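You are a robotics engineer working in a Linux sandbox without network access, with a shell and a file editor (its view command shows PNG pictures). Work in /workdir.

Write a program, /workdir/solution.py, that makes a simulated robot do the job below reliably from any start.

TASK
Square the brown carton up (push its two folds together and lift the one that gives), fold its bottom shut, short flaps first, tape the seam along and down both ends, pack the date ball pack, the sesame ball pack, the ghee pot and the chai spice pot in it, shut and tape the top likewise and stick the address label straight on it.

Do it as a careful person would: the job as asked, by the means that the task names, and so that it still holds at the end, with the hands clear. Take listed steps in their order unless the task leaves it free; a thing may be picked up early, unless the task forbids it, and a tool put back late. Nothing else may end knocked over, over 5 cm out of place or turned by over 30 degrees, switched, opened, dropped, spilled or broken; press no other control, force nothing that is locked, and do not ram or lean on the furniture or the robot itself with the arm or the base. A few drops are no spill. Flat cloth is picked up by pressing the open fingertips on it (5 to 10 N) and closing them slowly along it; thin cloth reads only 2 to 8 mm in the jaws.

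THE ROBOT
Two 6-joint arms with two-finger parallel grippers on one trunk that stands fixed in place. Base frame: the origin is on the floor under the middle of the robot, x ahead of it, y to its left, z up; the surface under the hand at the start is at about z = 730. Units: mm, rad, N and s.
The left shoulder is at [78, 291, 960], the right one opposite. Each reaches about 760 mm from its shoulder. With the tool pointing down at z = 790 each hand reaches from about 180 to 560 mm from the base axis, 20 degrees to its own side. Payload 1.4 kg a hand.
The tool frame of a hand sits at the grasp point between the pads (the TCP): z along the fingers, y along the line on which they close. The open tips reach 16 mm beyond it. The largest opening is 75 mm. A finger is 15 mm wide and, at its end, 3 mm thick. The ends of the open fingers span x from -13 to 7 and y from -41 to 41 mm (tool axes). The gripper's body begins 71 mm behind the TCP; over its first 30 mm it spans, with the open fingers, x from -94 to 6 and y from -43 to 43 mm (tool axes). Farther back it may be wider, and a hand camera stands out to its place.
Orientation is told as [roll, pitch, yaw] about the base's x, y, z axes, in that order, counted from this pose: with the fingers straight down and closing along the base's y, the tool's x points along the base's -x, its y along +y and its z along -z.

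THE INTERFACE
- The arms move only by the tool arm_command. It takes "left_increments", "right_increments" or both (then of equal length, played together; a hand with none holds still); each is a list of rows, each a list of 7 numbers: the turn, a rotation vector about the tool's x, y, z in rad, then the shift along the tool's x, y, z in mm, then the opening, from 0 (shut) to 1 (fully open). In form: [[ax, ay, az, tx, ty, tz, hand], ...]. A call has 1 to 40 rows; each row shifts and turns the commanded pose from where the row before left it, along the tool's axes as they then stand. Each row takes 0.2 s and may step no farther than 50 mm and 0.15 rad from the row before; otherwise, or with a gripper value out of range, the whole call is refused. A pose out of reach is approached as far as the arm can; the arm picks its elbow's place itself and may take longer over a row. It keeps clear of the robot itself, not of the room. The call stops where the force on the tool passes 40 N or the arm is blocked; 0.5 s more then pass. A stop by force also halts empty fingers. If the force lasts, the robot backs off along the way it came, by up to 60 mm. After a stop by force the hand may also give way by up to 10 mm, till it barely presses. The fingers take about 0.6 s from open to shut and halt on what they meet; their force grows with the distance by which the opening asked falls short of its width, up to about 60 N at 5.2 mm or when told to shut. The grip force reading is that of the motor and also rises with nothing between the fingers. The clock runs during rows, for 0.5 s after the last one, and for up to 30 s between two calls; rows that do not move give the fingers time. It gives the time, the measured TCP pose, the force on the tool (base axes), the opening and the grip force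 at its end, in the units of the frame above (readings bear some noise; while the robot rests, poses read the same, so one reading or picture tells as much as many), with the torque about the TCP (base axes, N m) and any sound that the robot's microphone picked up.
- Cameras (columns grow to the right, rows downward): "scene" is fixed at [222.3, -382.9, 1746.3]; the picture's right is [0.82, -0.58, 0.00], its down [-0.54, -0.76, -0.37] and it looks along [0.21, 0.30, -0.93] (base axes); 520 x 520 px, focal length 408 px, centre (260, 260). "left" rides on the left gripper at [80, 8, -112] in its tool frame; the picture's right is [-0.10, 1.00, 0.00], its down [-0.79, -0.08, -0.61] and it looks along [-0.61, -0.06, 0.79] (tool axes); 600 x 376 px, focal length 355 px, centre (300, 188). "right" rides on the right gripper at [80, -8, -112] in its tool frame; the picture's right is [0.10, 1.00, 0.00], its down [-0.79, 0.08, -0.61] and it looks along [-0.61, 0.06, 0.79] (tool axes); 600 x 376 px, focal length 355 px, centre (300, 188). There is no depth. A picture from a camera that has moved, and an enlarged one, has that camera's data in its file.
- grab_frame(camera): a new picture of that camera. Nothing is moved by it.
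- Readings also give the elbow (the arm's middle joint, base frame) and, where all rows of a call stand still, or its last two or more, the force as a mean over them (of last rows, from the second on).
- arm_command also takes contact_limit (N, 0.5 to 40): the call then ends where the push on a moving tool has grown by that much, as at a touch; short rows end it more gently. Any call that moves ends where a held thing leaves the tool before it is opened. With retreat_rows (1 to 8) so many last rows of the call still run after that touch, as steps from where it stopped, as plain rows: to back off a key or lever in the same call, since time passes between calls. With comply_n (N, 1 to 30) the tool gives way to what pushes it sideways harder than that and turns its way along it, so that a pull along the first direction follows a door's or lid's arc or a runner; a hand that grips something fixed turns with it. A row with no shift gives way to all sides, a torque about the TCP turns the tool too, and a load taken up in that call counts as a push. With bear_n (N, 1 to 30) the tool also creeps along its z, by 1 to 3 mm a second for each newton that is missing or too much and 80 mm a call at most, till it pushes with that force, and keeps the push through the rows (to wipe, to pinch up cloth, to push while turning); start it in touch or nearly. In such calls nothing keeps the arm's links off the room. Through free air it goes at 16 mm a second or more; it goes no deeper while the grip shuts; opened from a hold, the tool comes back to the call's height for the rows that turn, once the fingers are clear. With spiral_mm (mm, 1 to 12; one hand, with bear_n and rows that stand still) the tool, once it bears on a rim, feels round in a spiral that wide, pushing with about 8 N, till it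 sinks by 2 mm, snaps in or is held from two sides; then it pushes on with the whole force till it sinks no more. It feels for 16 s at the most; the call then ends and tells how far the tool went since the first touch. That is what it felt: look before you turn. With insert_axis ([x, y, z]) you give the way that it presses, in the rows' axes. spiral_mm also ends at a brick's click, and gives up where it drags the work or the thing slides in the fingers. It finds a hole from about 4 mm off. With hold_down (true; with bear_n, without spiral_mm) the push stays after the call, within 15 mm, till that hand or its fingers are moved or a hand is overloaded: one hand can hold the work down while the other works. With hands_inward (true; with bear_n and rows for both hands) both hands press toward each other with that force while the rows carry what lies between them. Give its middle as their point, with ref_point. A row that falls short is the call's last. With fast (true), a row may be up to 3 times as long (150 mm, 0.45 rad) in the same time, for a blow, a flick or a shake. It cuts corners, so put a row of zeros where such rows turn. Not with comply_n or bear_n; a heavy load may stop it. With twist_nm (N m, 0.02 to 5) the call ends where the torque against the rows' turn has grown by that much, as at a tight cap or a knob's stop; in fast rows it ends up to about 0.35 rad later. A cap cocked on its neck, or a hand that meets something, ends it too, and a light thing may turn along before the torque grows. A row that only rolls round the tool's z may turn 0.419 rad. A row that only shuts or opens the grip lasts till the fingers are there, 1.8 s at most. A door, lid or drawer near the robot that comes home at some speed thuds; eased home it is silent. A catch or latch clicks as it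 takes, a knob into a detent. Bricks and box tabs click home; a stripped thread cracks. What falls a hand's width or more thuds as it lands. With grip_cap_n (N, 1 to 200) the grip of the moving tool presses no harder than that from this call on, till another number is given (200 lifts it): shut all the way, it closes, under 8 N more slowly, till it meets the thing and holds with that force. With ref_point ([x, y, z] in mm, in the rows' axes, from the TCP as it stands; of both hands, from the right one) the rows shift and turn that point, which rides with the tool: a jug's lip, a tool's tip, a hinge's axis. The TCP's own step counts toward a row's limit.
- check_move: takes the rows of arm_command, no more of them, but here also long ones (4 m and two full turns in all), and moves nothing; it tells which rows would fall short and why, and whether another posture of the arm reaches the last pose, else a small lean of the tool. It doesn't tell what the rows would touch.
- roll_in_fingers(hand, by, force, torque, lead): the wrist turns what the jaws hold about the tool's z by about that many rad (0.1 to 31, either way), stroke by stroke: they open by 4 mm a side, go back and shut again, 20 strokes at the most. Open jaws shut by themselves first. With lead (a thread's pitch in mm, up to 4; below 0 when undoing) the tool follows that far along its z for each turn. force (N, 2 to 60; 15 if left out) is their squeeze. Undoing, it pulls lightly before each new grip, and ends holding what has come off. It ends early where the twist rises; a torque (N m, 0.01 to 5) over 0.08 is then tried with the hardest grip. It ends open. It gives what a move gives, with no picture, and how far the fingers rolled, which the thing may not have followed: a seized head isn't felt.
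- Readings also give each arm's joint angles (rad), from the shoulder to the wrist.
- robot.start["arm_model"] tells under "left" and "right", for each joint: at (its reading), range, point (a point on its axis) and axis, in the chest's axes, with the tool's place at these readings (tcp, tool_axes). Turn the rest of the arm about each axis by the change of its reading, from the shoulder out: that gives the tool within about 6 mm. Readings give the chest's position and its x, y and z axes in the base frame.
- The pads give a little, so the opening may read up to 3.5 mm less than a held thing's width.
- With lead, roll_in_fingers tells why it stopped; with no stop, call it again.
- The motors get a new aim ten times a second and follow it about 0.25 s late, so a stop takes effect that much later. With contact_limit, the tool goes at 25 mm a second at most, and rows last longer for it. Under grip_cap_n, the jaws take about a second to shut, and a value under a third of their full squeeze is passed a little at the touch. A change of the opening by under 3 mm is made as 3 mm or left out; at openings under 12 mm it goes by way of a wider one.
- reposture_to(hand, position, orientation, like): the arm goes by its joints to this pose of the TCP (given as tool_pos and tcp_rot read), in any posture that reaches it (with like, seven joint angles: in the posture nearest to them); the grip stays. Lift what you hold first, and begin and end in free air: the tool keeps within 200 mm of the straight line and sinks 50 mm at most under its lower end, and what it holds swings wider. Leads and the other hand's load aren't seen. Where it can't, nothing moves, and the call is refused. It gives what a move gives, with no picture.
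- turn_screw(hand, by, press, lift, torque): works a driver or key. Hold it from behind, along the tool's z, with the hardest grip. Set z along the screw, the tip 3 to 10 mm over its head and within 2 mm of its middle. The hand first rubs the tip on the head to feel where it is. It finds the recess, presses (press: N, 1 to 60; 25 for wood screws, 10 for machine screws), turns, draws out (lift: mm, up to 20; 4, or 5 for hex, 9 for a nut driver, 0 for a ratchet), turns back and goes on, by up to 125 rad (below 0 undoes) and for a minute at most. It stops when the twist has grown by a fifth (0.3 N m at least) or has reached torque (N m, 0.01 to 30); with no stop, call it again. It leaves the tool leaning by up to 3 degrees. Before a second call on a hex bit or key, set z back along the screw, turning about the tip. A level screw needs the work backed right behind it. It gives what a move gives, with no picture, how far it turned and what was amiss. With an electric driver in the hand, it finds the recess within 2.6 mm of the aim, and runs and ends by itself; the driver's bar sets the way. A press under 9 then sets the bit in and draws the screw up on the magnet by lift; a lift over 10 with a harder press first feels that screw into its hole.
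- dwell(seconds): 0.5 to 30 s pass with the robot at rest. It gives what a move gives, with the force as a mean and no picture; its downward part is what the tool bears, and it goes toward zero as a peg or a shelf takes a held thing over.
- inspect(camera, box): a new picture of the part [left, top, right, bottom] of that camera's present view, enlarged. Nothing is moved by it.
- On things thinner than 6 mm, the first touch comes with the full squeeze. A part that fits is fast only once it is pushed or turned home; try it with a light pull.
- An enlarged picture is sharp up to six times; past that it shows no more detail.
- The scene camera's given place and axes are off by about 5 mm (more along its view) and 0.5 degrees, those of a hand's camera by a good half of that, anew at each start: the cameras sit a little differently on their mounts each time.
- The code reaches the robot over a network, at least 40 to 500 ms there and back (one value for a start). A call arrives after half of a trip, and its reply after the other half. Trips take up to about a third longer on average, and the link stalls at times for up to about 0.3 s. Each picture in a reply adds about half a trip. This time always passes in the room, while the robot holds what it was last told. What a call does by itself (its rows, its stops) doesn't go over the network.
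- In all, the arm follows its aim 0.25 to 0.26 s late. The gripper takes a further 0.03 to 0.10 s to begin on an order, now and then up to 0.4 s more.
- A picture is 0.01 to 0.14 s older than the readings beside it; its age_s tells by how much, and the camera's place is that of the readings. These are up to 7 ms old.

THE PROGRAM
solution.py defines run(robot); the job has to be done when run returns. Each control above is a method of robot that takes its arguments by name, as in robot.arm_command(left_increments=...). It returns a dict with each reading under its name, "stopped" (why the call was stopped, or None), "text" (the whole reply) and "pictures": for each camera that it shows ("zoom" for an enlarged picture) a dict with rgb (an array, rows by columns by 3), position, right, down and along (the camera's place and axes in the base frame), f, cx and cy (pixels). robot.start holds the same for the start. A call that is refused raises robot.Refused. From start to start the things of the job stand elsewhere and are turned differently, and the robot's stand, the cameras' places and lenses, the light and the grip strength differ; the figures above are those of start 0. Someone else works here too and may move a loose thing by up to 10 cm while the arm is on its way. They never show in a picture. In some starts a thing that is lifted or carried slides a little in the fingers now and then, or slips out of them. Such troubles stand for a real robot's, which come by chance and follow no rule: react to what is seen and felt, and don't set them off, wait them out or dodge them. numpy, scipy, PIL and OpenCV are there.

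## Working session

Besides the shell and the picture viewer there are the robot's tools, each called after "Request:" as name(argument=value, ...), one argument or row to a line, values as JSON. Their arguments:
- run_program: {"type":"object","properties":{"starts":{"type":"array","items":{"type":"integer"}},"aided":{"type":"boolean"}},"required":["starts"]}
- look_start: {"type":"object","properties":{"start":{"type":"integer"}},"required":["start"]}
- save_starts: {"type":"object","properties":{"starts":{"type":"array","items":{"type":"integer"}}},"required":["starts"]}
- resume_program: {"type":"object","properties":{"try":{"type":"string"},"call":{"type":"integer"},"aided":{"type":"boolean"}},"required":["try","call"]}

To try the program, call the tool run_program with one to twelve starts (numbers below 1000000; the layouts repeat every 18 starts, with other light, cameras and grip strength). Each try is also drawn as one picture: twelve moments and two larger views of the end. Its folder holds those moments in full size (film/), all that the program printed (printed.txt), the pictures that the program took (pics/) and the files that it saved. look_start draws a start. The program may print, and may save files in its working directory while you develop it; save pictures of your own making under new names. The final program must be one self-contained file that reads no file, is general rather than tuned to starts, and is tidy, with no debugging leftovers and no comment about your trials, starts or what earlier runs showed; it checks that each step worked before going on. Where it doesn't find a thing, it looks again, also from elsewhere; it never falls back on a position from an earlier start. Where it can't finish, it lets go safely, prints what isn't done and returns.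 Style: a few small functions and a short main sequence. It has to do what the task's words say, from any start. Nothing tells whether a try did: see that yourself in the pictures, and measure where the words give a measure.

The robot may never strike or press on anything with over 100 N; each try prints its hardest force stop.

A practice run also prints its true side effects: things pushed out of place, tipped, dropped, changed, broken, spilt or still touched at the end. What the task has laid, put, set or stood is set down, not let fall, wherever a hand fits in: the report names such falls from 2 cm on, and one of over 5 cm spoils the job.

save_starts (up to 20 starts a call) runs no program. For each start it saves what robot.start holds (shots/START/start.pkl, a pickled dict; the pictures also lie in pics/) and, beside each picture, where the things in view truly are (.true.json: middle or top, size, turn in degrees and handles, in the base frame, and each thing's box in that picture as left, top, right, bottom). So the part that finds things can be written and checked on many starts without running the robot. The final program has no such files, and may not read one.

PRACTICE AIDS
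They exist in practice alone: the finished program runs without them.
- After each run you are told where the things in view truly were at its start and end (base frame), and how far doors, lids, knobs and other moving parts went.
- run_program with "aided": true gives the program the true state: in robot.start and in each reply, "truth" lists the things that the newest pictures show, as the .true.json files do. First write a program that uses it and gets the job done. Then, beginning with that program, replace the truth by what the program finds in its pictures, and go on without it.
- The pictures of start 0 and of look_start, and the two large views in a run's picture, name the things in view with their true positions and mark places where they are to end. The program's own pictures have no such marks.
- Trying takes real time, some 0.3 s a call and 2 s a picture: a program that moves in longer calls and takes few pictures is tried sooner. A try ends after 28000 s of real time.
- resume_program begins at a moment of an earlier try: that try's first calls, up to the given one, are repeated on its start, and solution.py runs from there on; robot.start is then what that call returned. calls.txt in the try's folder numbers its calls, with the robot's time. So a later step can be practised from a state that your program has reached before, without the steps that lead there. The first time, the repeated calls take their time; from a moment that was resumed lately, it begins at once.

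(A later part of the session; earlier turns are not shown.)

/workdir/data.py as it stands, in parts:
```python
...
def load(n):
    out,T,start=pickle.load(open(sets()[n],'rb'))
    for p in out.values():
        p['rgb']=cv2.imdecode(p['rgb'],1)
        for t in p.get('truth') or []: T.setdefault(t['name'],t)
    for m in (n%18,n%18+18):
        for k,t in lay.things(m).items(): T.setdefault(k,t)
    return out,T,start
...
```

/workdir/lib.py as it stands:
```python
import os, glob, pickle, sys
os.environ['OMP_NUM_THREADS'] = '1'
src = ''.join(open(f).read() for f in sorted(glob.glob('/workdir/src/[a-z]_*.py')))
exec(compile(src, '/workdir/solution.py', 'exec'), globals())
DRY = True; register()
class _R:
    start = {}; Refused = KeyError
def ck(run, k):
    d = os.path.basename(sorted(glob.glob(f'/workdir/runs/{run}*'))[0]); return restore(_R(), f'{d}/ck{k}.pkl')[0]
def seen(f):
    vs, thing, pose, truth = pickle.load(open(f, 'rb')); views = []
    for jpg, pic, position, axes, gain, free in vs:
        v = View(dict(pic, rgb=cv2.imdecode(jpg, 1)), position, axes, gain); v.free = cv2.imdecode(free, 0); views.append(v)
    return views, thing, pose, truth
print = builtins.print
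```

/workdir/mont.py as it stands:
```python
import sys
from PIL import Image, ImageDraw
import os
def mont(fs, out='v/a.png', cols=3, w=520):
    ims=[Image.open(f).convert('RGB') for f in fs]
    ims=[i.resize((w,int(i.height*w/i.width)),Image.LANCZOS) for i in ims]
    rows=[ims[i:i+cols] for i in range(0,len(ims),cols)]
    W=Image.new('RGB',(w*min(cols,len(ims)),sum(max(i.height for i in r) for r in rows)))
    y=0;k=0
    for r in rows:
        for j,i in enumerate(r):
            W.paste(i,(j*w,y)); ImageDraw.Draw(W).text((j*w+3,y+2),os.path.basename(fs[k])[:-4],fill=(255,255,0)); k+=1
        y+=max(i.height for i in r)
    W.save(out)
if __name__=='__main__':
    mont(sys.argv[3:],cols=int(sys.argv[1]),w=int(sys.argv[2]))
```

Request:
resume_program(
  try="109_start275",
  call=436,
)

```text
start 275: the program ran to its end; ended at 995 s after 3 calls; force stops 0; side effects: post carton back bottom is still touched; post carton front bottom is still touched; post gun is still touched; picture: runs/111_start275/film.png
truly, at the start (base frame, mm): brown carton middle [472.0, -167.0, 732.0], turned -95.0 degrees; date ball pack middle [667.0, 157.0, 761.0], turned -115.0 degrees; brown carton inside top [427.0, -162.0, 808.0], turned -95.0 degrees; sesame ball pack middle [590.0, 194.0, 761.0], turned -115.0 degrees; ghee pot middle [523.0, 275.0, 763.0], turned -115.0 degrees; chai spice pot middle [485.0, 193.0, 761.0], turned -115.0 degrees; address label middle [744.0, -23.0, 805.0], turned -88.0 degrees; brown carton left bottom flap middle [390.0, -124.0, 738.0], turned to 0.0 degrees (shut 90.0, open 0.0); brown carton front bottom flap middle [383.0, -158.0, 732.0], turned to 0.0 degrees (shut 90.0, open 0.0); brown carton left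 wall middle [475.0, -132.0, 738.0], turned to 2.0 degrees (shut 90.0, open 0.0); brown carton back bottom flap middle [369.0, -307.0, 741.0], turned to 0.0 degrees (shut 90.0, open 0.0); brown carton back wall middle [458.0, -316.0, 741.0], turned to 178.0 degrees (shut 90.0, open 0.0); brown carton left top flap middle [559.0, -140.0, 738.0], turned to 0.0 degrees (shut 90.0, open 0.0); brown carton front top flap middle [560.0, -175.0, 732.0], turned to 0.0 degrees (shut 90.0, open 0.0); brown carton back top flap middle [546.0, -324.0, 741.0], turned to 0.0 degrees (shut 90.0, open 0.0); order board middle [576.0, 200.0, 736.0], turned -115.0 degrees
truly, at the end (base frame, mm): brown carton middle [391.0, -170.0, 856.0], turned -44.0 degrees; date ball pack middle [667.0, 157.0, 761.0], turned -115.0 degrees; brown carton inside top [444.0, -115.0, 901.0], turned -44.0 degrees; sesame ball pack middle [590.0, 194.0, 761.0], turned -115.0 degrees; ghee pot middle [523.0, 275.0, 763.0], turned -115.0 degrees; chai spice pot middle [485.0, 193.0, 761.0], turned -115.0 degrees; address label middle [744.0, -23.0, 805.0], turned -88.0 degrees; brown carton left bottom flap middle [392.0, -67.0, 903.0], turned to 90.0 degrees (shut 90.0, open 0.0); red tape gun middle [585.0, -245.0, 1012.0], turned 89.0 degrees; brown carton left wall middle [366.0, -39.0, 856.0], turned to 87.6 degrees (shut 90.0, open 0.0); brown carton front bottom flap middle [417.0, -143.0, 907.0], turned to 90.3 degrees (shut 90.0, open 0.0); brown carton back bottom flap middle [475.0, -92.0, 907.0], turned to 90.3 degrees (shut 90.0, open 0.0); brown carton back wall middle [502.0, -64.0, 856.0], turned to 92.4 degrees (shut 90.0, open 0.0); brown carton right bottom flap middle [500.0, -168.0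, 901.0], turned to 93.0 degrees (shut 90.0, open 0.0); brown carton left top flap middle [366.0, -39.0, 771.0], turned to 0.1 degrees (shut 90.0, open 0.0); brown carton front top flap middle [392.0, -169.0, 768.0], turned to 2.3 degrees (shut 90.0, open 0.0)
truly, parts that move: brown carton left bottom flap turns from 90 (shut) to 0 (open) degrees: 0 at the start, 0 to 105.5 on the way, 90 at the end; brown carton front bottom flap turns from 90 (shut) to 0 (open) degrees: 0 at the start, -2.7 to 90.7 on the way, 90.3 at the end; brown carton left wall turns from 90 (shut) to 0 (open) degrees: 2 at the start, 2 to 135 on the way, 87.6 at the end; brown carton back bottom flap turns from 90 (shut) to 0 (open) degrees: 0 at the start, -1.9 to 90.3 on the way, 90.3 at the end; brown carton back wall turns from 90 (shut) to 0 (open) degrees: 178 at the start, 45 to 178 on the way, 92.4 at the end; brown carton left top flap turns from 90 (shut) to 0 (open) degrees: 0 at the start, 0 to 0.1 on the way, 0.1 at the end; brown carton front top flap turns from 90 (shut) to 0 (open) degrees: 0 at the start, 0 to 10 on the way, 2.3 at the end; brown carton back top flap turns from 90 (shut) to 0 (open) degrees: 0 at the start, -3.1 to 7.5 on the way, 0.3 at the end
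[402.6, -52.3, 914.8] [0.069, -0.71, -0.855] 36.3 [570.3, -235.1, 1064.8]
```

```bash
cd /workdir; d=$(ls -d runs/111*); python3 mont.py 2 700 $d/left.png $d/zoom.png runs/109_start275/fit421.jpg
```

```text
(no output)
```

View /workdir/v/a.png

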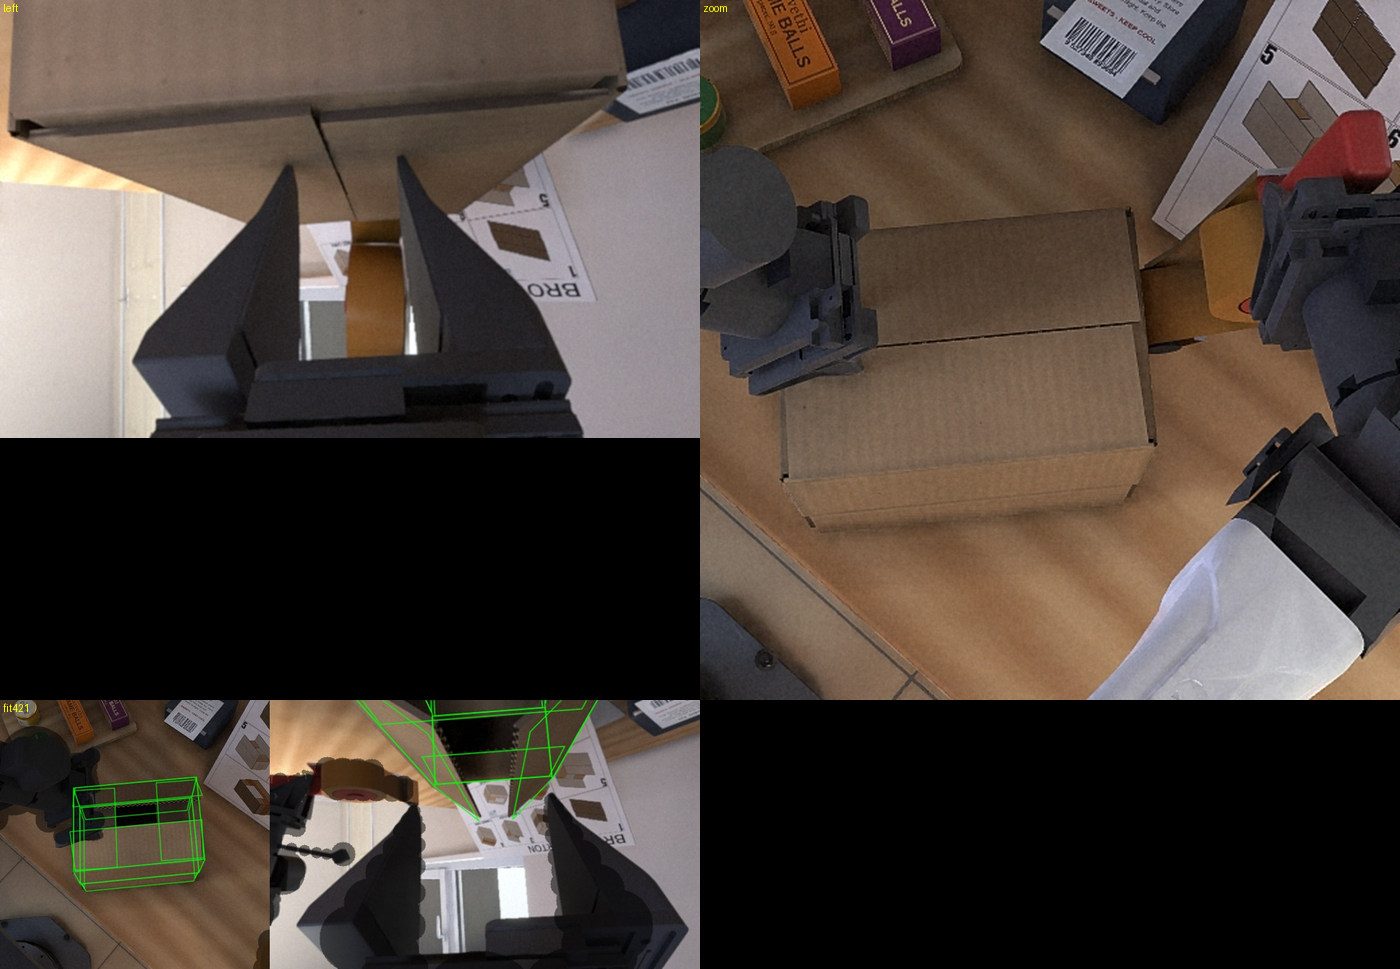

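```bash
cd /workdir && sed -n '/^def glance/,$p' src/e_look.py; sed -n '60,118p' src/c_things.py; python3 - <<'E'
import pickle,glob
from lib import *
d=pickle.load(open('runs/109_start275/see421.pkl','rb'))
print([t for t in d[3] if 'gun' in t['name']])
E
```

```text
def glance(bot, shapes, arms, reach, turn):
    """Fit the shapes that a thing may have, the likeliest first, to new pictures, with the arms where they are. True if it is found."""
    name = shapes[0].name
    covered = [] if 'carton' in name else [b for other in {'leaflet', 'label', 'carton'} & set(bot.things) - {name} for b in bot.things[other].boxes()]
    bot.views = [bot.scene_view(np.vstack([shape.corners() for shape in shapes]), np.max(reach) + 15, covered), *map(bot.hand_view, arms)]
    fits = [(*fit(bot.views, shape, reach, turn or shape.turn), shape) for shape in shapes]
    pose, score, sure, shape = max(fits, key=lambda found: found[1] * (1.06 if found is fits[0] else 1))
    if norm(pose[:3] - shape.centre) > 25:
        unmoved = fit(bot.views, shape, 14, min(shape.turn, 6))
        if unmoved[1] > .8 * score and unmoved[2] > sure:
            pose, score, sure = unmoved
        elif arms and sure < 1.25:
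            return False
    if sure > 1:
        shape.pose, bot.things[name] = pose, shape
    return sure > 1


def locate(bot, *shapes, arms=(), reach=110, turn=None):
    """Find a thing near where it was; else with the arms out of the way; else with a hand's camera, further off."""
    thing, wide = shapes[0], np.maximum(reach, 190)
    if glance(bot, shapes, arms, reach, turn):
        return bot.things[thing.name]
    bot.park()
    if glance(bot, shapes, (), wide, turn):
        return bot.things[thing.name]
    arm = bot.left if thing.centre[1] > -100 else bot.right
    marks = thing.centre + np.column_stack([*grid(*[np.linspace(-100, 100, 5)] * 2), np.zeros(25)])
    for p, R in viewpoints(bot, arm, marks, EZ, 5):
        bot.travel(arm, p, R, 1)
        if glance(bot, shapes, [arm], wide, turn):
            return bot.things[thing.name]
    raise Failed(f'the {thing.name} is not to be seen')


def approach(bot, thing, plan):
    """Bring the hands to the start of a plan, made anew whenever the thing turns out to have been moved."""
    confirmed = False
    for tries in range(4):
        plans, before = plan(), thing.pose
        bot.start(plans)
        there = glance(bot, [thing], plans, 110, None) or confirmed
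        if not there:
            bot.park()
            locate(bot, thing)
        turn = Rz((thing.pose[3] - before[3] + 90) % 180 - 90)
        confirmed = norm(thing.centre - before[:3]) < 15 and turn[0, 0] > .99
        for way in itertools.chain(*plans.values()):
            way['p'], way['R'] = thing.centre + turn @ (way['p'] - before[:3]), turn @ way['R']
        within_reach = all(arm.margin(way['p'], way['R']) > .02 for arm, ways in plans.items() for way in ways)
        if there and confirmed and (within_reach or tries > 1):
            bot.move({arm: ways[:1] for arm, ways in plans.items()})
            return plans
    raise Failed(f'the {thing.name} does not stay in its place')


def read_flaps(bot, kind, *angles):
    """Look at which of these angles the two upper flaps of a kind stand; in doubt, at the one that is expected."""
    bot.park()
    carton = locate(bot, bot.carton)

    def score(flap, angle):
        judges = (Judge(bot.views, [plate_face(carton.plate(*flap, a))], carton.plates({flap: a}), carton.pose, 3)
                  for a in range(angle - 5, angle + 5, 3))
        return max((judge.evidence(carton.pose[None]) - .06).sum() for judge in judges) + (2 + bot.tries) * (angle == carton.angles[flap])
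    for flap in (1, kind, 1), (1, kind, -1):
        carton.angles[flap] = max(angles, key=functools.partial(score, flap))
    return {side: carton.angles[1, kind, side] for side in (1, -1)}


# ---------------------------------------------------------------- calibration

def lens_rays(view, pixels):
    return np.concatenate([(pixels - view.middle) / view.f, np.ones_like(pixels[..., :1])], -1)


class Print:
    """A printed flat face as the scene camera saw it, to be found again by the hands' cameras."""

    def __init__(self, view, corners):
        self.view, self.centre, self.corners = view, corners.mean(0), corners
        a, b = corners[0] - corners[3], corners[0] - corners[1]
        self.normal = unit(np.cross(a, b))
        self.normal *= np.sign(self.normal @ (view.position - self.centre))
        pitch = min(max(norm(a), norm(b)) / 220, 1)
        x, y = np.meshgrid(*(np.arange(-norm(side) / 2 - 90, norm(side) / 2 + 90, pitch) for side in (a, b)))
        self.points = self.centre + x[..., None] * unit(a) + y[..., None] * unit(b)
        inside = (abs(x) < norm(a) / 2 - 6 * pitch) & (abs(y) < norm(b) / 2 - 6 * pitch)
        self.image, free = self.flatten(view)
        mask = cv2.erode(free, np.ones((21, 21))) * inside
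        self.keys = cv2.SIFT_create().detectAndCompute(self.image, mask)
        corners = cv2.goodFeaturesToTrack(self.image, 80, .02, 14, mask=mask)
        self.spots = np.zeros((0, 2), int) if corners is None else corners[:, 0].astype(int)

    def flatten(self, view):
        return view.sample(cv2.cvtColor(view.picture['rgb'], cv2.COLOR_RGB2GRAY), self.points), view.sample(view.free, self.points)

    def match(self, view):
        """Rays of the scene camera and of this view to the same spots of the print; None if it is not in view."""
        image, free = self.flatten(view)
        keys = cv2.SIFT_create().detectAndCompute(image, free)
        if min(len(keys[0]), len(self.keys[0])) < 8:
            return None
        pairs = np.float32([(self.keys[0][a.queryIdx].pt, keys[0][a.trainIdx].pt) for a, b in
                            cv2.BFMatcher().knnMatch(self.keys[1], keys[1], 2) if a.distance < .85 * b.distance])
        warp, agree = cv2.findHomography(pairs[:, 0], pairs[:, 1], cv2.RANSAC, 3) if len(pairs) >= 8 else (None, None)
        if warp is None or agree.sum() < 7:
            return None
        pixels = cv2.warpPerspective(np.float32(view.project(self.points)), warp, image.shape[::-1], borderValue=(-9, -9),
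                                     flags=cv2.INTER_LINEAR | cv2.WARP_INVERSE_MAP)
        image = cv2.remap(cv2.cvtColor(view.picture['rgb'], cv2.COLOR_RGB2GRAY), pixels, None, cv2.INTER_CUBIC)
        mine, its = (blur(np.log(np.float32(i) + 8), 1.3) - blur(np.log(np.float32(i) + 8), 5) for i in (self.image, image))
        pairs = []
        for x, y in self.spots:
            alike = cv2.matchTemplate(its[y - 19:y + 20, x - 19:x + 20], mine[y - 13:y + 14, x - 13:x + 14], cv2.TM_CCOEFF_NORMED)
            _, best, _, (i, j) = cv2.minMaxLoc(alike)
            if best > .8 and 0 < i < 12 and 0 < j < 12:
                dx, dy = ((c - a) / (4 * b - 2 * a - 2 * c + 1e-9) for a, b, c in (alike[j, i - 1:i + 2], alike[j - 1:j + 2, i]))
                at = (x + i - 6 + dx, y + j - 6 + dy)
                pairs.append((self.view.project(self.points[y, x]), [cv2.getRectSubPix(c, (1, 1), at)[0, 0] for c in cv2.split(pixels)]))
        pairs = np.float32(pairs)
        agree = cv2.findHomography(pairs[:, 0], pairs[:, 1], cv2.RANSAC, 1)[1] if len(pairs) >= 10 else None
        if agree is None or agree.sum() < 10:
            return None
        pairs = pairs[agree[:, 0] > 0]
        pairs = pairs[np.linspace(0, len(pairs) - 1, 12).astype(int)]
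        return lens_rays(self.view, pairs[:, 0]), lens_rays(view, pairs[:, 1])


ARM_SPREAD = np.r_[[.05] * 6, [12] * 3, [.017] * 2, [3] * 3, [.007] * 3]
SCENE_SPREAD = np.r_[[6] * 3, [.01] * 3]
LEAFLET_SPREAD = 15, .03, .005


def adjust(bot, prints, matches):
    """Fit the errors of both arms and of the scene camera to the matches. Returns the typical miss in pixels."""
    spread = np.r_[SCENE_SPREAD, ARM_SPREAD, ARM_SPREAD, LEAFLET_SPREAD]

    def misses(x):
        bot.scene_error, bot.left.errors, bot.right.errors, sheet = np.split(x * spread, (6, 23, 40))
        eye, axes = bot.scene_camera(bot.scene)
        centres, normals = np.array([(p.centre, p.normal) for p in prints]).transpose(1, 0, 2)
        centres[0] += sheet[0] * EX
        normals[0] = rot([0, sheet[2], sheet[1]]) @ normals[0]
        found = []
        for arm in bot.arms:
            q, k, far, near = map(np.array, zip(*matches[arm]))
            rays = far @ axes.T
            points = eye + rays * (dot(centres[k] - eye, normals[k])[:, None] / dot(rays, normals[k, None]))[..., None]
            at, turn = arm.camera(*arm.tool(q))
            local = (points - at[:, None]) @ turn
            found.append(355 * (local / local[..., 2:] - near)[..., :2].reshape(len(q), -1))
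        return np.sqrt((np.vstack(found) ** 2).mean(1, keepdims=True)), np.vstack(found)

    x = np.zeros(len(spread))
    for doubt in (60, 15, 4, 1.5, 1.5):
        weights = .5 / (1 + (misses(x)[0] / doubt) ** 2)
        x = least_squares(lambda x: np.append(weights * misses(x)[1], x), x, max_nfev=4).x
    return np.median(misses(x)[0])


def calibrate(bot):
    """Show the leaflet, the label and the packs to the hands' cameras, and work out where the hands truly are."""
    tops = [bot.things[name].corners()[-4:] for name in ('leaflet', 'label', *GOODS[:2])]
    prints = [Print(bot.scene_view(corners, 30), corners) for corners in tops]
    marks = [(p.centre + a * (p.corners[0] - p.corners[3]) + b * (p.corners[0] - p.corners[1]), p.normal) for p in prints
             for a in np.linspace(-.36, .36, 5) for b in (np.linspace(-.36, .33, 4) if p is prints[0] else [0])]
    matches = {arm: [] for arm in bot.arms}
    for arm in bot.arms:
        arm.grip = 0
        for p, R in viewpoints(bot, arm, *map(np.array, zip(*marks)), 14):
            bot.travel(arm, p, R)
            view = bot.hand_view(arm)
            matches[arm] += [(arm.q, k, *rays) for k, rays in enumerate(p.match(view) for p in prints) if rays]
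        bot.park(arm)
    if min(map(len, matches.values())) < 6 or adjust(bot, prints, matches) > 2:
        raise Failed('the cameras do not agree')
    for arm in bot.arms:
        arm.goal = arm.pose()


GOODS = 'date ball pack', 'sesame ball pack', 'ghee pot', 'chai spice pot'


def survey(bot):
    """Find everything roughly, calibrate on it, and then find it closely."""
    bot.room.update(low=box((600, 0, 780), (760, 1400, 90)), high=box((760, -330, 870), (400, 560, 280)))
    bot.park()
    for thing in (leaflet(), address_label(), ball_pack(GOODS[0], 'purple'), ball_pack(GOODS[1], 'orange')):
        locate(bot, thing, reach=(300, 500))
    del bot.room['high']
    bot.room['low'] = box((600, 0, 760), (800, 1400, 60))
    calibrate(bot)
    for thing in bot.things.values():
        locate(bot, thing, reach=28, turn=5)
    packs = np.mean([bot.things[name].centre[:2] for name in GOODS[:2]], 0)
    for thing, near, reach in ((flat_carton(), (420, -230), 190), (tape_gun(), (420, -550), 190), (order_board(), packs, 110),
                               (pot(GOODS[2], 'cream', 42, .07), packs, 230), (pot(GOODS[3], 'green', 38, .04), packs, 230)):
        thing.pose[:2] = near
        locate(bot, thing, reach=reach)
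    del bot.room['low']
    bot.gun_home = bot.things['tape gun'].pose

    @property
    def axes(self):
        return Rz(self.pose[3]) @ self.stance

    @property
    def solids(self):
        return self.plates()

    @property
    def faces(self):
        return [plate_face(plate) for plate in self.solids]

    def at(self, *local):
        return self.centre + self.axes @ np.array(local, float)

    def flap(self, kind, side, angle, end=1, axes=None):
        """From the middle to a flap's crease, the way the flap points, and its outward normal."""
        x, y, z = (self.axes if axes is None else axes).T
        middle, out = side * np.array([(x, arc(self.angle - 90, x, y)), (arc(self.angle, x, y), y)][kind])
        return WALLS[kind] * middle + HINGES[kind] * end * z, arc(angle, end * z, -out), arc(angle, out, end * z)

    def plate(self, end, kind, side, angle):
        crease, along, normal = self.flap(kind, side, angle, end, self.stance)
        return box(crease + FLAP / 2 * along, (FLAP, (146, 218)[kind], 4), frame(along, normal))

    def plates(self, angles=()):
        walls = []
        for kind, side in itertools.product((SHORT, LONG), (1, -1)):
            crease, up, out = self.flap(kind, side, 0, 1, self.stance)
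            walls.append(box(crease - HINGES[kind] * up, (2 * HINGES[kind], 2 * WALLS[1 - kind], 4), frame(up, out)))
        return walls + [self.plate(*flap, angle) for flap, angle in {**self.angles, **dict(angles)}.items()]

    def boxes(self, angles=()):
        return placed(self.contents + self.plates(angles), self.pose)


def plate_face(plate):
    centre, half, R = plate
    return rectangle(centre, half[0] * R[:, 0], half[1] * R[:, 1]), None


class Tube(Thing):
    """The carton as it lies, opened by an angle. Its x runs toward the top flaps, its y toward the fold that stays on the table."""

    def __init__(self, angle):
        folds = np.cumsum([(0, 186, -8), -222 * EY, 152 * arc(angle, -EY, EZ) + 3 * EZ, 222 * EY], 0)
        solids = [box((a + b) / 2, (249, norm(b - a) - 3, 4), frame(EX, np.cross(EX, unit(b - a)))) for a, b in zip(folds, np.roll(folds, 1, 0))]
        faces = [plate_face((centre, half * [k, 1, 1], R)) for centre, half, R in solids for k in (1, .4)]
        super().__init__('carton', TABLE + 10, solids, faces, 40)
        self.angle = angle


def flat_carton():
    carton = Tube(FLAT)
    slots = [rectangle((87.5 * side, 35, 0), 37 * EX, 3 * EY) for side in (1, -1)]
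    carton.faces = [(face, None) for face in (rectangle(0 * EZ, 125 * EX, 182.5 * EY), rectangle(0 * EZ, 50 * EX, 186 * EY), *slots, *slots)]
    carton.solids = [box((0, 0, -5), (249, 372, 10))]
    return carton
[{'name': 'red tape gun', 'centre': [407.0, -487.0, 843.0], 'size': [307.0, 125.0, 58.0], 'yaw': 24.0, 'tilt': 0, 'foot_top_z': [814.0, 873.0], 'handles': [[329.0, -541.0, 843.0]]}]
```

```bash
cd /workdir && grep -n "^  tape\|FAILED #18\|!!" runs/109_start273/log.txt runs/109_start282/log.txt runs/109_start283/log.txt runs/109_start285/log.txt | grep -v drift | cut -c1-230; sed -n '/^def bring/,$p' src/f_square.py
```

```text
runs/109_start273/log.txt:68:  tape  R-125,-49 R-124,-34 R-126,-9 R-101,8 R-82,9 R-46,10 R-22,9 RR17,9 R32,9 RR76,9 R96,9 R103,9 R127,-15 R127,-31 R121,-50 S219,-5
runs/109_start273/log.txt:172:  FAILED #18 @1103 the tape was not heard to run all the way ['tape_seam:1744']
runs/109_start273/log.txt:185:  tape  R-126,-48 R-127,-31 R-126,-9 R-102,8 R-82,8 R-43,8 R-19,9 RR16,8 R34,8 RR73,8 RR98,9 R125,-15 R125,-31 R125,-51 S220,-6
runs/109_start273/log.txt:189:  !! 1235 right hand out of reach, approached as far as the arm can: row 1 (row 1: the arm can't take that pose from this posture; short by 0.0 mm and 0.07 rad)
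runs/109_start282/log.txt:76:  tape  R-125,-49 R-124,-34 R-125,-10 R-99,11 R-82,12 R-40,11 R-24,11 RR15,11 R33,11 RR75,11 R97,11 R98,11 R128,-14 R127,-30 R128,-47 S219,-3
runs/109_start282/log.txt:185:  tape  R-124,-49 R-123,-32 R-124,-9 R-98,12 R-78,12 R-46,12 R-17,12 RR16,12 R33,12 R78,11 R92,11 R131,-13 R130,-28 R130,-47 S220,-1
runs/109_start283/log.txt:77:  tape  R-127,-49 R-126,-34 R-127,-9 R-100,11 R-83,13 R-41,11 R-28,11 RR17,11 R34,10 RR74,11 RR100,11 R127,-14 R127,-28 R127,-49 S220,-4
runs/109_start283/log.txt:194:  tape  R-125,-48 R-126,-30 R-126,-10 R-100,11 R-78,10 R-42,11 R-20,11 RR15,11 R34,11 R76,11 R91,10 R110,9 R127,-13 R128,-28 R128,-48 S221,-3
runs/109_start285/log.txt:79:  tape  R-128,-49 R-127,-34 R-128,-10 R-99,11 R-86,11 R-43,11 R-19,11 RR15,11 R34,11 RR74,12 R93,11 R96,11 R122,-15 R116,-29 R116,-50 R115,-40 R115,-46 S220,-5
runs/109_start285/log.txt:110:  !! 681 stopped in row 1 (left hand): the arm was blocked (hand on something outside); the commanded pose is now the measured one
runs/109_start285/log.txt:122:  !! 705 stopped in row 2 (left hand): the arm was blocked (hand on something outside); the commanded pose is now the measured one
runs/109_start285/log.txt:198:  tape  R-125,-48 R-123,-32 R-124,-11 R-101,10 R-86,12 R-45,11 R-20,11 RR15,11 R35,11 R73,10 RR97,11 R127,-14 R127,-30 R127,-49 S220,-4
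def bring(bot, spot, loose=1):
    """See to it that the standing carton is at a spot."""
    for slack in (loose, loose, 1.7 * loose):
        bot.park()
        miss = spot - locate(bot, bot.carton).pose[[0, 1, 3]]
        if norm(miss[:2]) < 18 * slack and abs(miss[2]) < 4 * slack:
            return
        drag(bot, spot + np.clip(miss, -3, 3), force=PINCH + len(bot.carton.contents))
    raise Failed('the carton does not go to its place')
```

```bash
cd /workdir && wc -l src/*.py && cat src/j_label.py && cat src/h_gun.py
```

```text
   376 src/a_core.py
   167 src/b_see.py
   150 src/c_things.py
   193 src/d_bot.py
   229 src/e_look.py
   256 src/f_square.py
   173 src/g_fold.py
   200 src/h_gun.py
    97 src/i_pack.py
    82 src/j_label.py
    52 src/k_main.py
   294 src/z_dev.py
  2269 total


# ---------------------------------------------------------------- the label

PINCHED = 13                 # how far the fingertips reach onto the label's end
LABEL_SIDE = -31             # from the seam to the label's middle


def label_turn(way, pitch, skew, roll):
    """Tool axes for holding a label that runs this way and slopes down by `pitch`; it bends only about its width."""
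    return Rz(way) @ Ry(pitch) @ Rz(skew) @ Ry(-90) @ Rz(roll) @ DOWN


def plan_label(bot, label):
    carton, left, plans = bot.carton, bot.left, []
    seam, boxes = -carton.axes[:, 0], bot.boxes()
    end, far = label.centre + (PINCHED - 57) * label.axes[:, 0], carton.at(-52, LABEL_SIDE, HALF_HEIGHT)
    for pitch, skew, roll in zip(*grid((8, 16, 24, 32), range(-60, 16, 15), (90, -90))):
        R = label_turn(label.pose[3], pitch, skew, roll)
        take = [dict(p=end - d * R[:, 2] + h * EZ, R=R, grip=.36, boxes=boxes) for d, h in ((40, 6), (15, 0), (0, 0))]
        R = label_turn(heading(seam), 30, skew, roll)
        lay = [dict(p=far - (114 - PINCHED) * arc(slope, seam, -EZ) + h * EZ, R=R, grip=0, boxes=boxes)
               for slope, h in ((38, 22), (38, 0), (28, 0), (17, 0), (6, 0))]
        cost = pitch / 12 + sum(risk(left.margin(w['p'], w['R']), left.slack(**w)) for w in (take[0], take[-1], lay[0], lay[-1]))
        plans.append((cost, take, lay))
    return min(plans, key=lambda plan: plan[0])[1:]


def dab(bot, spots):
    """Press the label on with the right fingertips, spot by spot; wiping would drag the carton along."""
    carton, right = bot.carton, bot.right
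    right.use(TIP)
    ways = [dict(p=carton.at(x, LABEL_SIDE + y, HALF_HEIGHT + 1 + h), force=-f * EZ, bear=EZ * (f > 0), grip=0,
                 boxes=bot.boxes(), others=bot.other(right)) for x, y in spots for h, f in ((14, 0), (0, 8))]
    orient(right, ways, steady=30)
    bot.travel(right, ways[0]['p'] + 20 * EZ, ways[0]['R'], 0)
    for above, on in zip(ways[::2], ways[1::2]):
        if right.force.any():
            bot.go(right, 6, p=right.goal[0] + 14 * EZ, force=0)
        bot.follow({right: [above]})
        bot.go(right, 5, **on)


def stick_label(bot):
    bring(bot, bot.station, loose=2)
    left, label, chosen = bot.left, bot.things['label'], {}
    label.solids = label.solids[:1]
    left.use(TIP)

    def plan():
        take, chosen['lay'] = plan_label(bot, label)
        return {left: take}
    take, lay = approach(bot, label, plan)[left], chosen['lay']
    bot.follow({left: take[1:]}, 1.5)
    bot.go(left, grip=0)
    bot.move({left: [dict(p=take[-1]['p'] + h * EZ - d * label.axes[:, 0]) for d, h in ((3, 20), (12, 50), (25, 95))]}, 5)
    left.held = np.array([(*(TIP + (d * label.axes @ Ry(10)[:, 0]) @ take[0]['R']), 30) for d in (30, 60, 85)])
    bot.start({left: lay})
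    left.empty()
    bot.follow({left: lay[1:]}, 2, 5)
    dab(bot, [(-42, 0), (-10, 0)])
    bot.go(left, p=left.goal[0] + 6 * EZ, grip=12 / 75)
    bot.follow({left: [dict(p=left.goal[0] - d * left.goal[1][:, 2]) for d in (15, 30, 45)]}, 3, 4)
    bot.park(left)
    back_off(bot, bot.right, by=20)
    dab(bot, [(20, 0), (46, 24), (46, -24), (0, -24), (-42, -24), (-42, 24), (0, 24)])
    back_off(bot, bot.right)
    find_label(bot)


def find_label(bot):
    """The turn of the label on the carton."""
    bot.park()
    carton = locate(bot, bot.carton)
    label = Thing('label on the carton', 0, [box((0, 0, 0), (114, 76, 1))], [(rectangle(0 * EZ, 57 * EX, 38 * EY), 'white')])
    label.pose = np.append(carton.at(0, LABEL_SIDE, HALF_HEIGHT), carton.pose[3])
    return locate(bot, label, reach=40).pose[3] - carton.pose[3]


def check_label(bot):
    if abs(find_label(bot)) > 8:
        raise Failed('it is crooked')


# ---------------------------------------------------------------- picking and placing

def grasp(bot, arm, thing, at, turn, width, force=200):
    """Shut the fingers on a thing and lift it. Taken at a slant, it lines up with them as it comes free."""
    bot.jaws(arm, 0, force)
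    if not -5 < arm.opening - width < 12:
        bot.jaws(arm, width + 25)
        raise Failed(f'the {thing.name} is not in the fingers')
    del bot.things[thing.name]
    arm.hold(thing, at, turn)
    arm.taken, arm.force, arm.trim = arm.goal, -9.81 * thing.mass * EZ, np.zeros(6)
    bot.go(arm, 10, p=arm.taken[0] + 30 * EZ, force=0)
    bot.go(arm, 20, p=arm.taken[0] + 85 * EZ)
    if abs(arm.opening - width) > 5:
        raise Failed(f'the {thing.name} is askew in the fingers')


def set_down(bot, arm, p, R):
    """Set what the hand holds on the table, with the TCP at this pose."""
    arm.use(np.zeros(3))
    bot.travel(arm, p + 70 * EZ, R)
    bot.follow({arm: [dict(p=p + 12 * EZ)]}, 1.5, 12)
    bot.go(arm, 4, p=p - 2 * EZ)
    bot.note_release(arm)
    bot.go(arm, 4)
    bot.jaws(arm, min(arm.opening + 30, 75))
    bot.go(arm, 15, p=p + 80 * EZ)


BUTT, ROLL, ROLLER = np.array([[-143, -16.5, 0], [35.5, 8.5, 0], [141.5, -50.5, 0]])
FOREHAND = np.array([-52, -16.5, -2]), Ry(-45) @ DOWN
BACKHAND = np.array([-44, -16.5, -2]), Ry(-14) @ Rz(180) @ DOWN


def pick_gun(bot, at, turn):
    right, gun = bot.right, bot.things['tape gun']
    right.use(np.zeros(3))
    ways = approach(bot, gun, lambda: {right: [dict(p=gun.centre + gun.axes @ at + h * EZ, R=gun.axes @ turn, grip=55 / 75)
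                                               for h in (75, 25, 0)]})[right]
    bot.follow({right: ways[1:]}, 1.5, 12)
    grasp(bot, right, gun, at, turn, 21.5)


def move_gun(bot, pose):
    (at, turn), gun = FOREHAND, bot.things['tape gun']
    pick_gun(bot, at, turn)
    set_down(bot, bot.right, pose[:3] + Rz(pose[3]) @ at, Rz(pose[3]) @ turn)
    miss = locate(bot, gun, arms=[bot.right]).pose - pose
    if norm(miss[:3]) > 25 or np.cos(np.radians(miss[3])) < .98:
        raise Failed('the tape gun does not lie as it was put')


def clear_gun(bot):
    """Make room for the right hand beside the flat carton."""
    gun = bot.things['tape gun']
    lack = 72 - gaps(np.append(gun.centre + gun.axes @ ROLL, 55), bot.carton.boxes())
    if lack > 14:
        move_gun(bot, gun.pose - lack * np.append(bot.carton.axes[:, 1], 0))


def turn_gun(bot):
    """The wrist cannot take the gun backhand as it lies; lay it anew where it can."""
    right, gun = bot.right, bot.things['tape gun']
    right.use(np.zeros(3))
    dx, dy, yaw = grid(range(-80, 21, 20), range(-20, 131, 20), range(20, 90, 5))
    axes = Rz(yaw)
    centres = gun.centre + gun.axes @ ROLL + np.column_stack([dx, dy, 0 * dx]) - axes @ ROLL
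    cost = np.hypot(dx, dy) / 150 + yaw / 100
    for at, turn in (FOREHAND, BACKHAND):
        right.hold(gun, at, turn)
        for h in (0, 90):
            p, R = centres + axes @ at + h * EZ, axes @ turn
            cost += risk(right.margin(p, R), right.slack(R, p, bot.boxes(gun.name, 'table')) - 25 - 50 * (h == 0))
    right.empty()
    move_gun(bot, np.append(centres[cost.argmin()], yaw[cost.argmin()]))


# ---------------------------------------------------------------- taping

LEG = 48
UP_THE_END = (-160, -LEG, 184), (-134, -LEG, 184), (-126, -LEG, 184, (2, 0)), *((-126, z, 184, (5, 0)) for z in (-LEG, -28, -8))
FIRST_HALF = tuple((x, 12, 170, (0, -8)) for x in (-75, -45, -20))
SECOND_HALF = tuple((x, 12, 165 - x / 4, (0, -7)) for x in (10, 40, 70, 100))
DOWN_THE_END = tuple((126, z, 124, (-4.5, 0)) for z in (-30, -LEG))
ONCE_MORE = tuple((126, z, 124, (-6, 0)) for z in (-LEG, -LEG - 6, -35, -LEG))
OFF_THE_END = (126, -LEG, 124, (-1, 0)), (140, -LEG, 124)
AWAY = (165, 5 - LEG, 128), (195, 20 - LEG, 132), (220, 45 - LEG, 136)


def onto_top(more=0):
    x = more - 99
    return (-131, -2, 182), (-126, 19, 178), (x, 18, 172), (x, 12, 172, (0, -2)), (x, 12, 170, (0, -8))


def onto_end(more=0):
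    x, z = 133 + more, -12 - more / 2
    return (102, 12, 140, (0, -1)), (118, 16, 136), (x, 10, 130), (x, z, 126), (126, z, 124, (-2, 0)), (126, z, 124, (-4.5, 0))


def gun_way(centre, axes, x, z, pitch, push=(0, 0)):
    """The roller's axle over the seam: x from the carton's middle, z from its top; the push along both."""
    force = axes @ [push[0], 0, push[1]]
    return dict(p=centre + axes @ [x, 0, HALF_HEIGHT + z], R=axes @ frame(arc(pitch, EZ, -EX), EY) @ BACKHAND[1],
                force=force, bear=force / max(norm(push), 1e-9))


def choose_spots(bot):
    """The station, where the gun gets round the carton, and the bay, where the left hand gets into it; if possible the same."""
    right = bot.right
    right.hold(bot.things['tape gun'], *BACKHAND)
    right.use((ROLLER - BACKHAND[0]) @ BACKHAND[1])

    def askew(centres, yaw):
        return yaw - heading((shoulder(1) - centres).T) - 3

    def cost(centres, yaw):
        stretch = norm(centres - WALLS[0] * Rz(yaw)[:, :, 0] - [*shoulder(-1)[:2], TABLE], axis=1)
        total = 2 * np.minimum(askew(centres, yaw), 0) ** 2 + abs(yaw - 130) + 2 * np.maximum(stretch - 490, 0)
        for stop, z in itertools.product((UP_THE_END[0], UP_THE_END[3], onto_top()[-1], SECOND_HALF[-1], DOWN_THE_END[-1]), (52, 126)):
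            way = gun_way(centres + z * EZ, Rz(yaw), *stop)
            total += 15 * risk(right.margin(way['p'], way['R'], way['force']),
                               right.slack(way['R'], way['p'], bot.boxes('carton', 'tape gun', 'table')))
        return total
    bot.station = bot.bay = best_spot(bot, 158, range(120, 143, 2), cost)
    right.empty()
    if norm(bot.station[:2] - shoulder(1)[:2]) > 600:
        bot.bay = best_spot(bot, 158, range(110, 143, 2), lambda centres, yaw: askew(centres, yaw) ** 2, nearest=330)


def hold_flaps(bot, others):
    """Press both long flaps shut with the left hand's open fingers."""
    carton, left = bot.carton, bot.left
    left.use(TIP)
    ways = [dict(p=carton.at(60, 0, HALF_HEIGHT + h), force=-f * EZ, bear=EZ * (f > 0), grip=g / 75, boxes=bot.boxes('carton'), others=others)
            for h, f, g in ((70, 0, 75), (40, 1, 75), (25, 6, 66), (12, 10, 50), (5, 13, 36))]
    orient(left, ways, straddle(carton, -1, range(20, 70, 5)), 50)
    return {left: [bearable(left, way) for way in ways]}


def press_top(bot, others):
    """Hold the carton down with the left hand's shut fingers, beside the seam."""
    carton, left = bot.carton, bot.left
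    x, y, k = grid((30, 90), (-63,), range(len(TURNS)))
    way = dict(p=carton.centre + np.column_stack([x, y, HALF_HEIGHT + 2 + 0 * x]) @ carton.axes.T, turns=TURNS[k.astype(int)],
               force=-13 * EZ, bear=EZ, grip=0, boxes=bot.boxes(), others=others)
    way['cost'] = risk(left.margin(way['p'] + 25 * EZ, way['turns']), 10) + 3 * (1 + way['turns'][:, 2, 2])
    orient(left, [way])
    bot.travel(left, way['p'] + 25 * EZ, way['R'], 0)
    bot.follow({left: [dict(p=way['p'] + 8 * EZ)]})
    bot.follow({left: [dict(way, force=-6 * EZ), bearable(left, way)]}, 10)


def tape_seam(bot):
    """Up the right end, along the seam and down the left end; then draw the gun off, which cuts the tape."""
    bring(bot, bot.station)
    carton, (left, right), higher = bot.carton, bot.arms, 0
    pick_gun(bot, *BACKHAND)
    right.use((ROLLER - right.grasp[0]) @ right.grasp[1])

    def ways(stops):
        return [gun_way(carton.centre + higher * EZ, carton.axes, *stop) for stop in stops]

    def swept(stops):
        return np.vstack([balls for way in ways(stops) for balls in (
            right.room(way['p'], way['R'], way['force']), [*(way['p'] + way['R'] @ BACKHAND[1].T @ (BUTT - ROLLER)), 45])])

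    def roll(stops, most=28):
        bot.follow({right: ways(stops)}, 3, 5, most)

    def round_edge(stops):
        """The roller may run back to the face that it came from; it then goes round again, and farther."""
        for more in (0, 7, 14):
            with contextlib.suppress(HeldUp):
                return roll(stops(more), 13)
            right.trim = np.zeros(6)
        raise Failed('the roller does not get round the edge')
    bot.follow({left: approach(bot, carton, lambda: hold_flaps(bot, swept(FIRST_HALF[1:])))[left][1:]})
    carton.angles.update({(1, kind, side): 90 for kind in (SHORT, LONG) for side in (1, -1)})
    bot.start({right: ways(UP_THE_END)})
    bot.heard = []
    roll(UP_THE_END)
    round_edge(onto_top)
    roll(FIRST_HALF)
    higher = np.clip(right.pose()[0][2] - right.goal[0][2], -8, 8)
    back_off(bot, left, by=80)
    press_top(bot, swept((SECOND_HALF + onto_end() + DOWN_THE_END + OFF_THE_END)[1::2]))
    roll(SECOND_HALF)
    rips = len(bot.heard)
    round_edge(onto_end)
    roll(DOWN_THE_END)
    roll(ONCE_MORE * (len(bot.heard) < rips + 3) + OFF_THE_END)
    back_off(bot, left)
    bot.park(left)
    bot.follow({right: ways(AWAY)}, 5)
    set_down(bot, right, *right.taken)
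    bot.park(right)
    if bot.heard.count('rip') < 15 or bot.heard[-1] != 'snap':
        raise Failed('the tape was not heard to run all the way')
```

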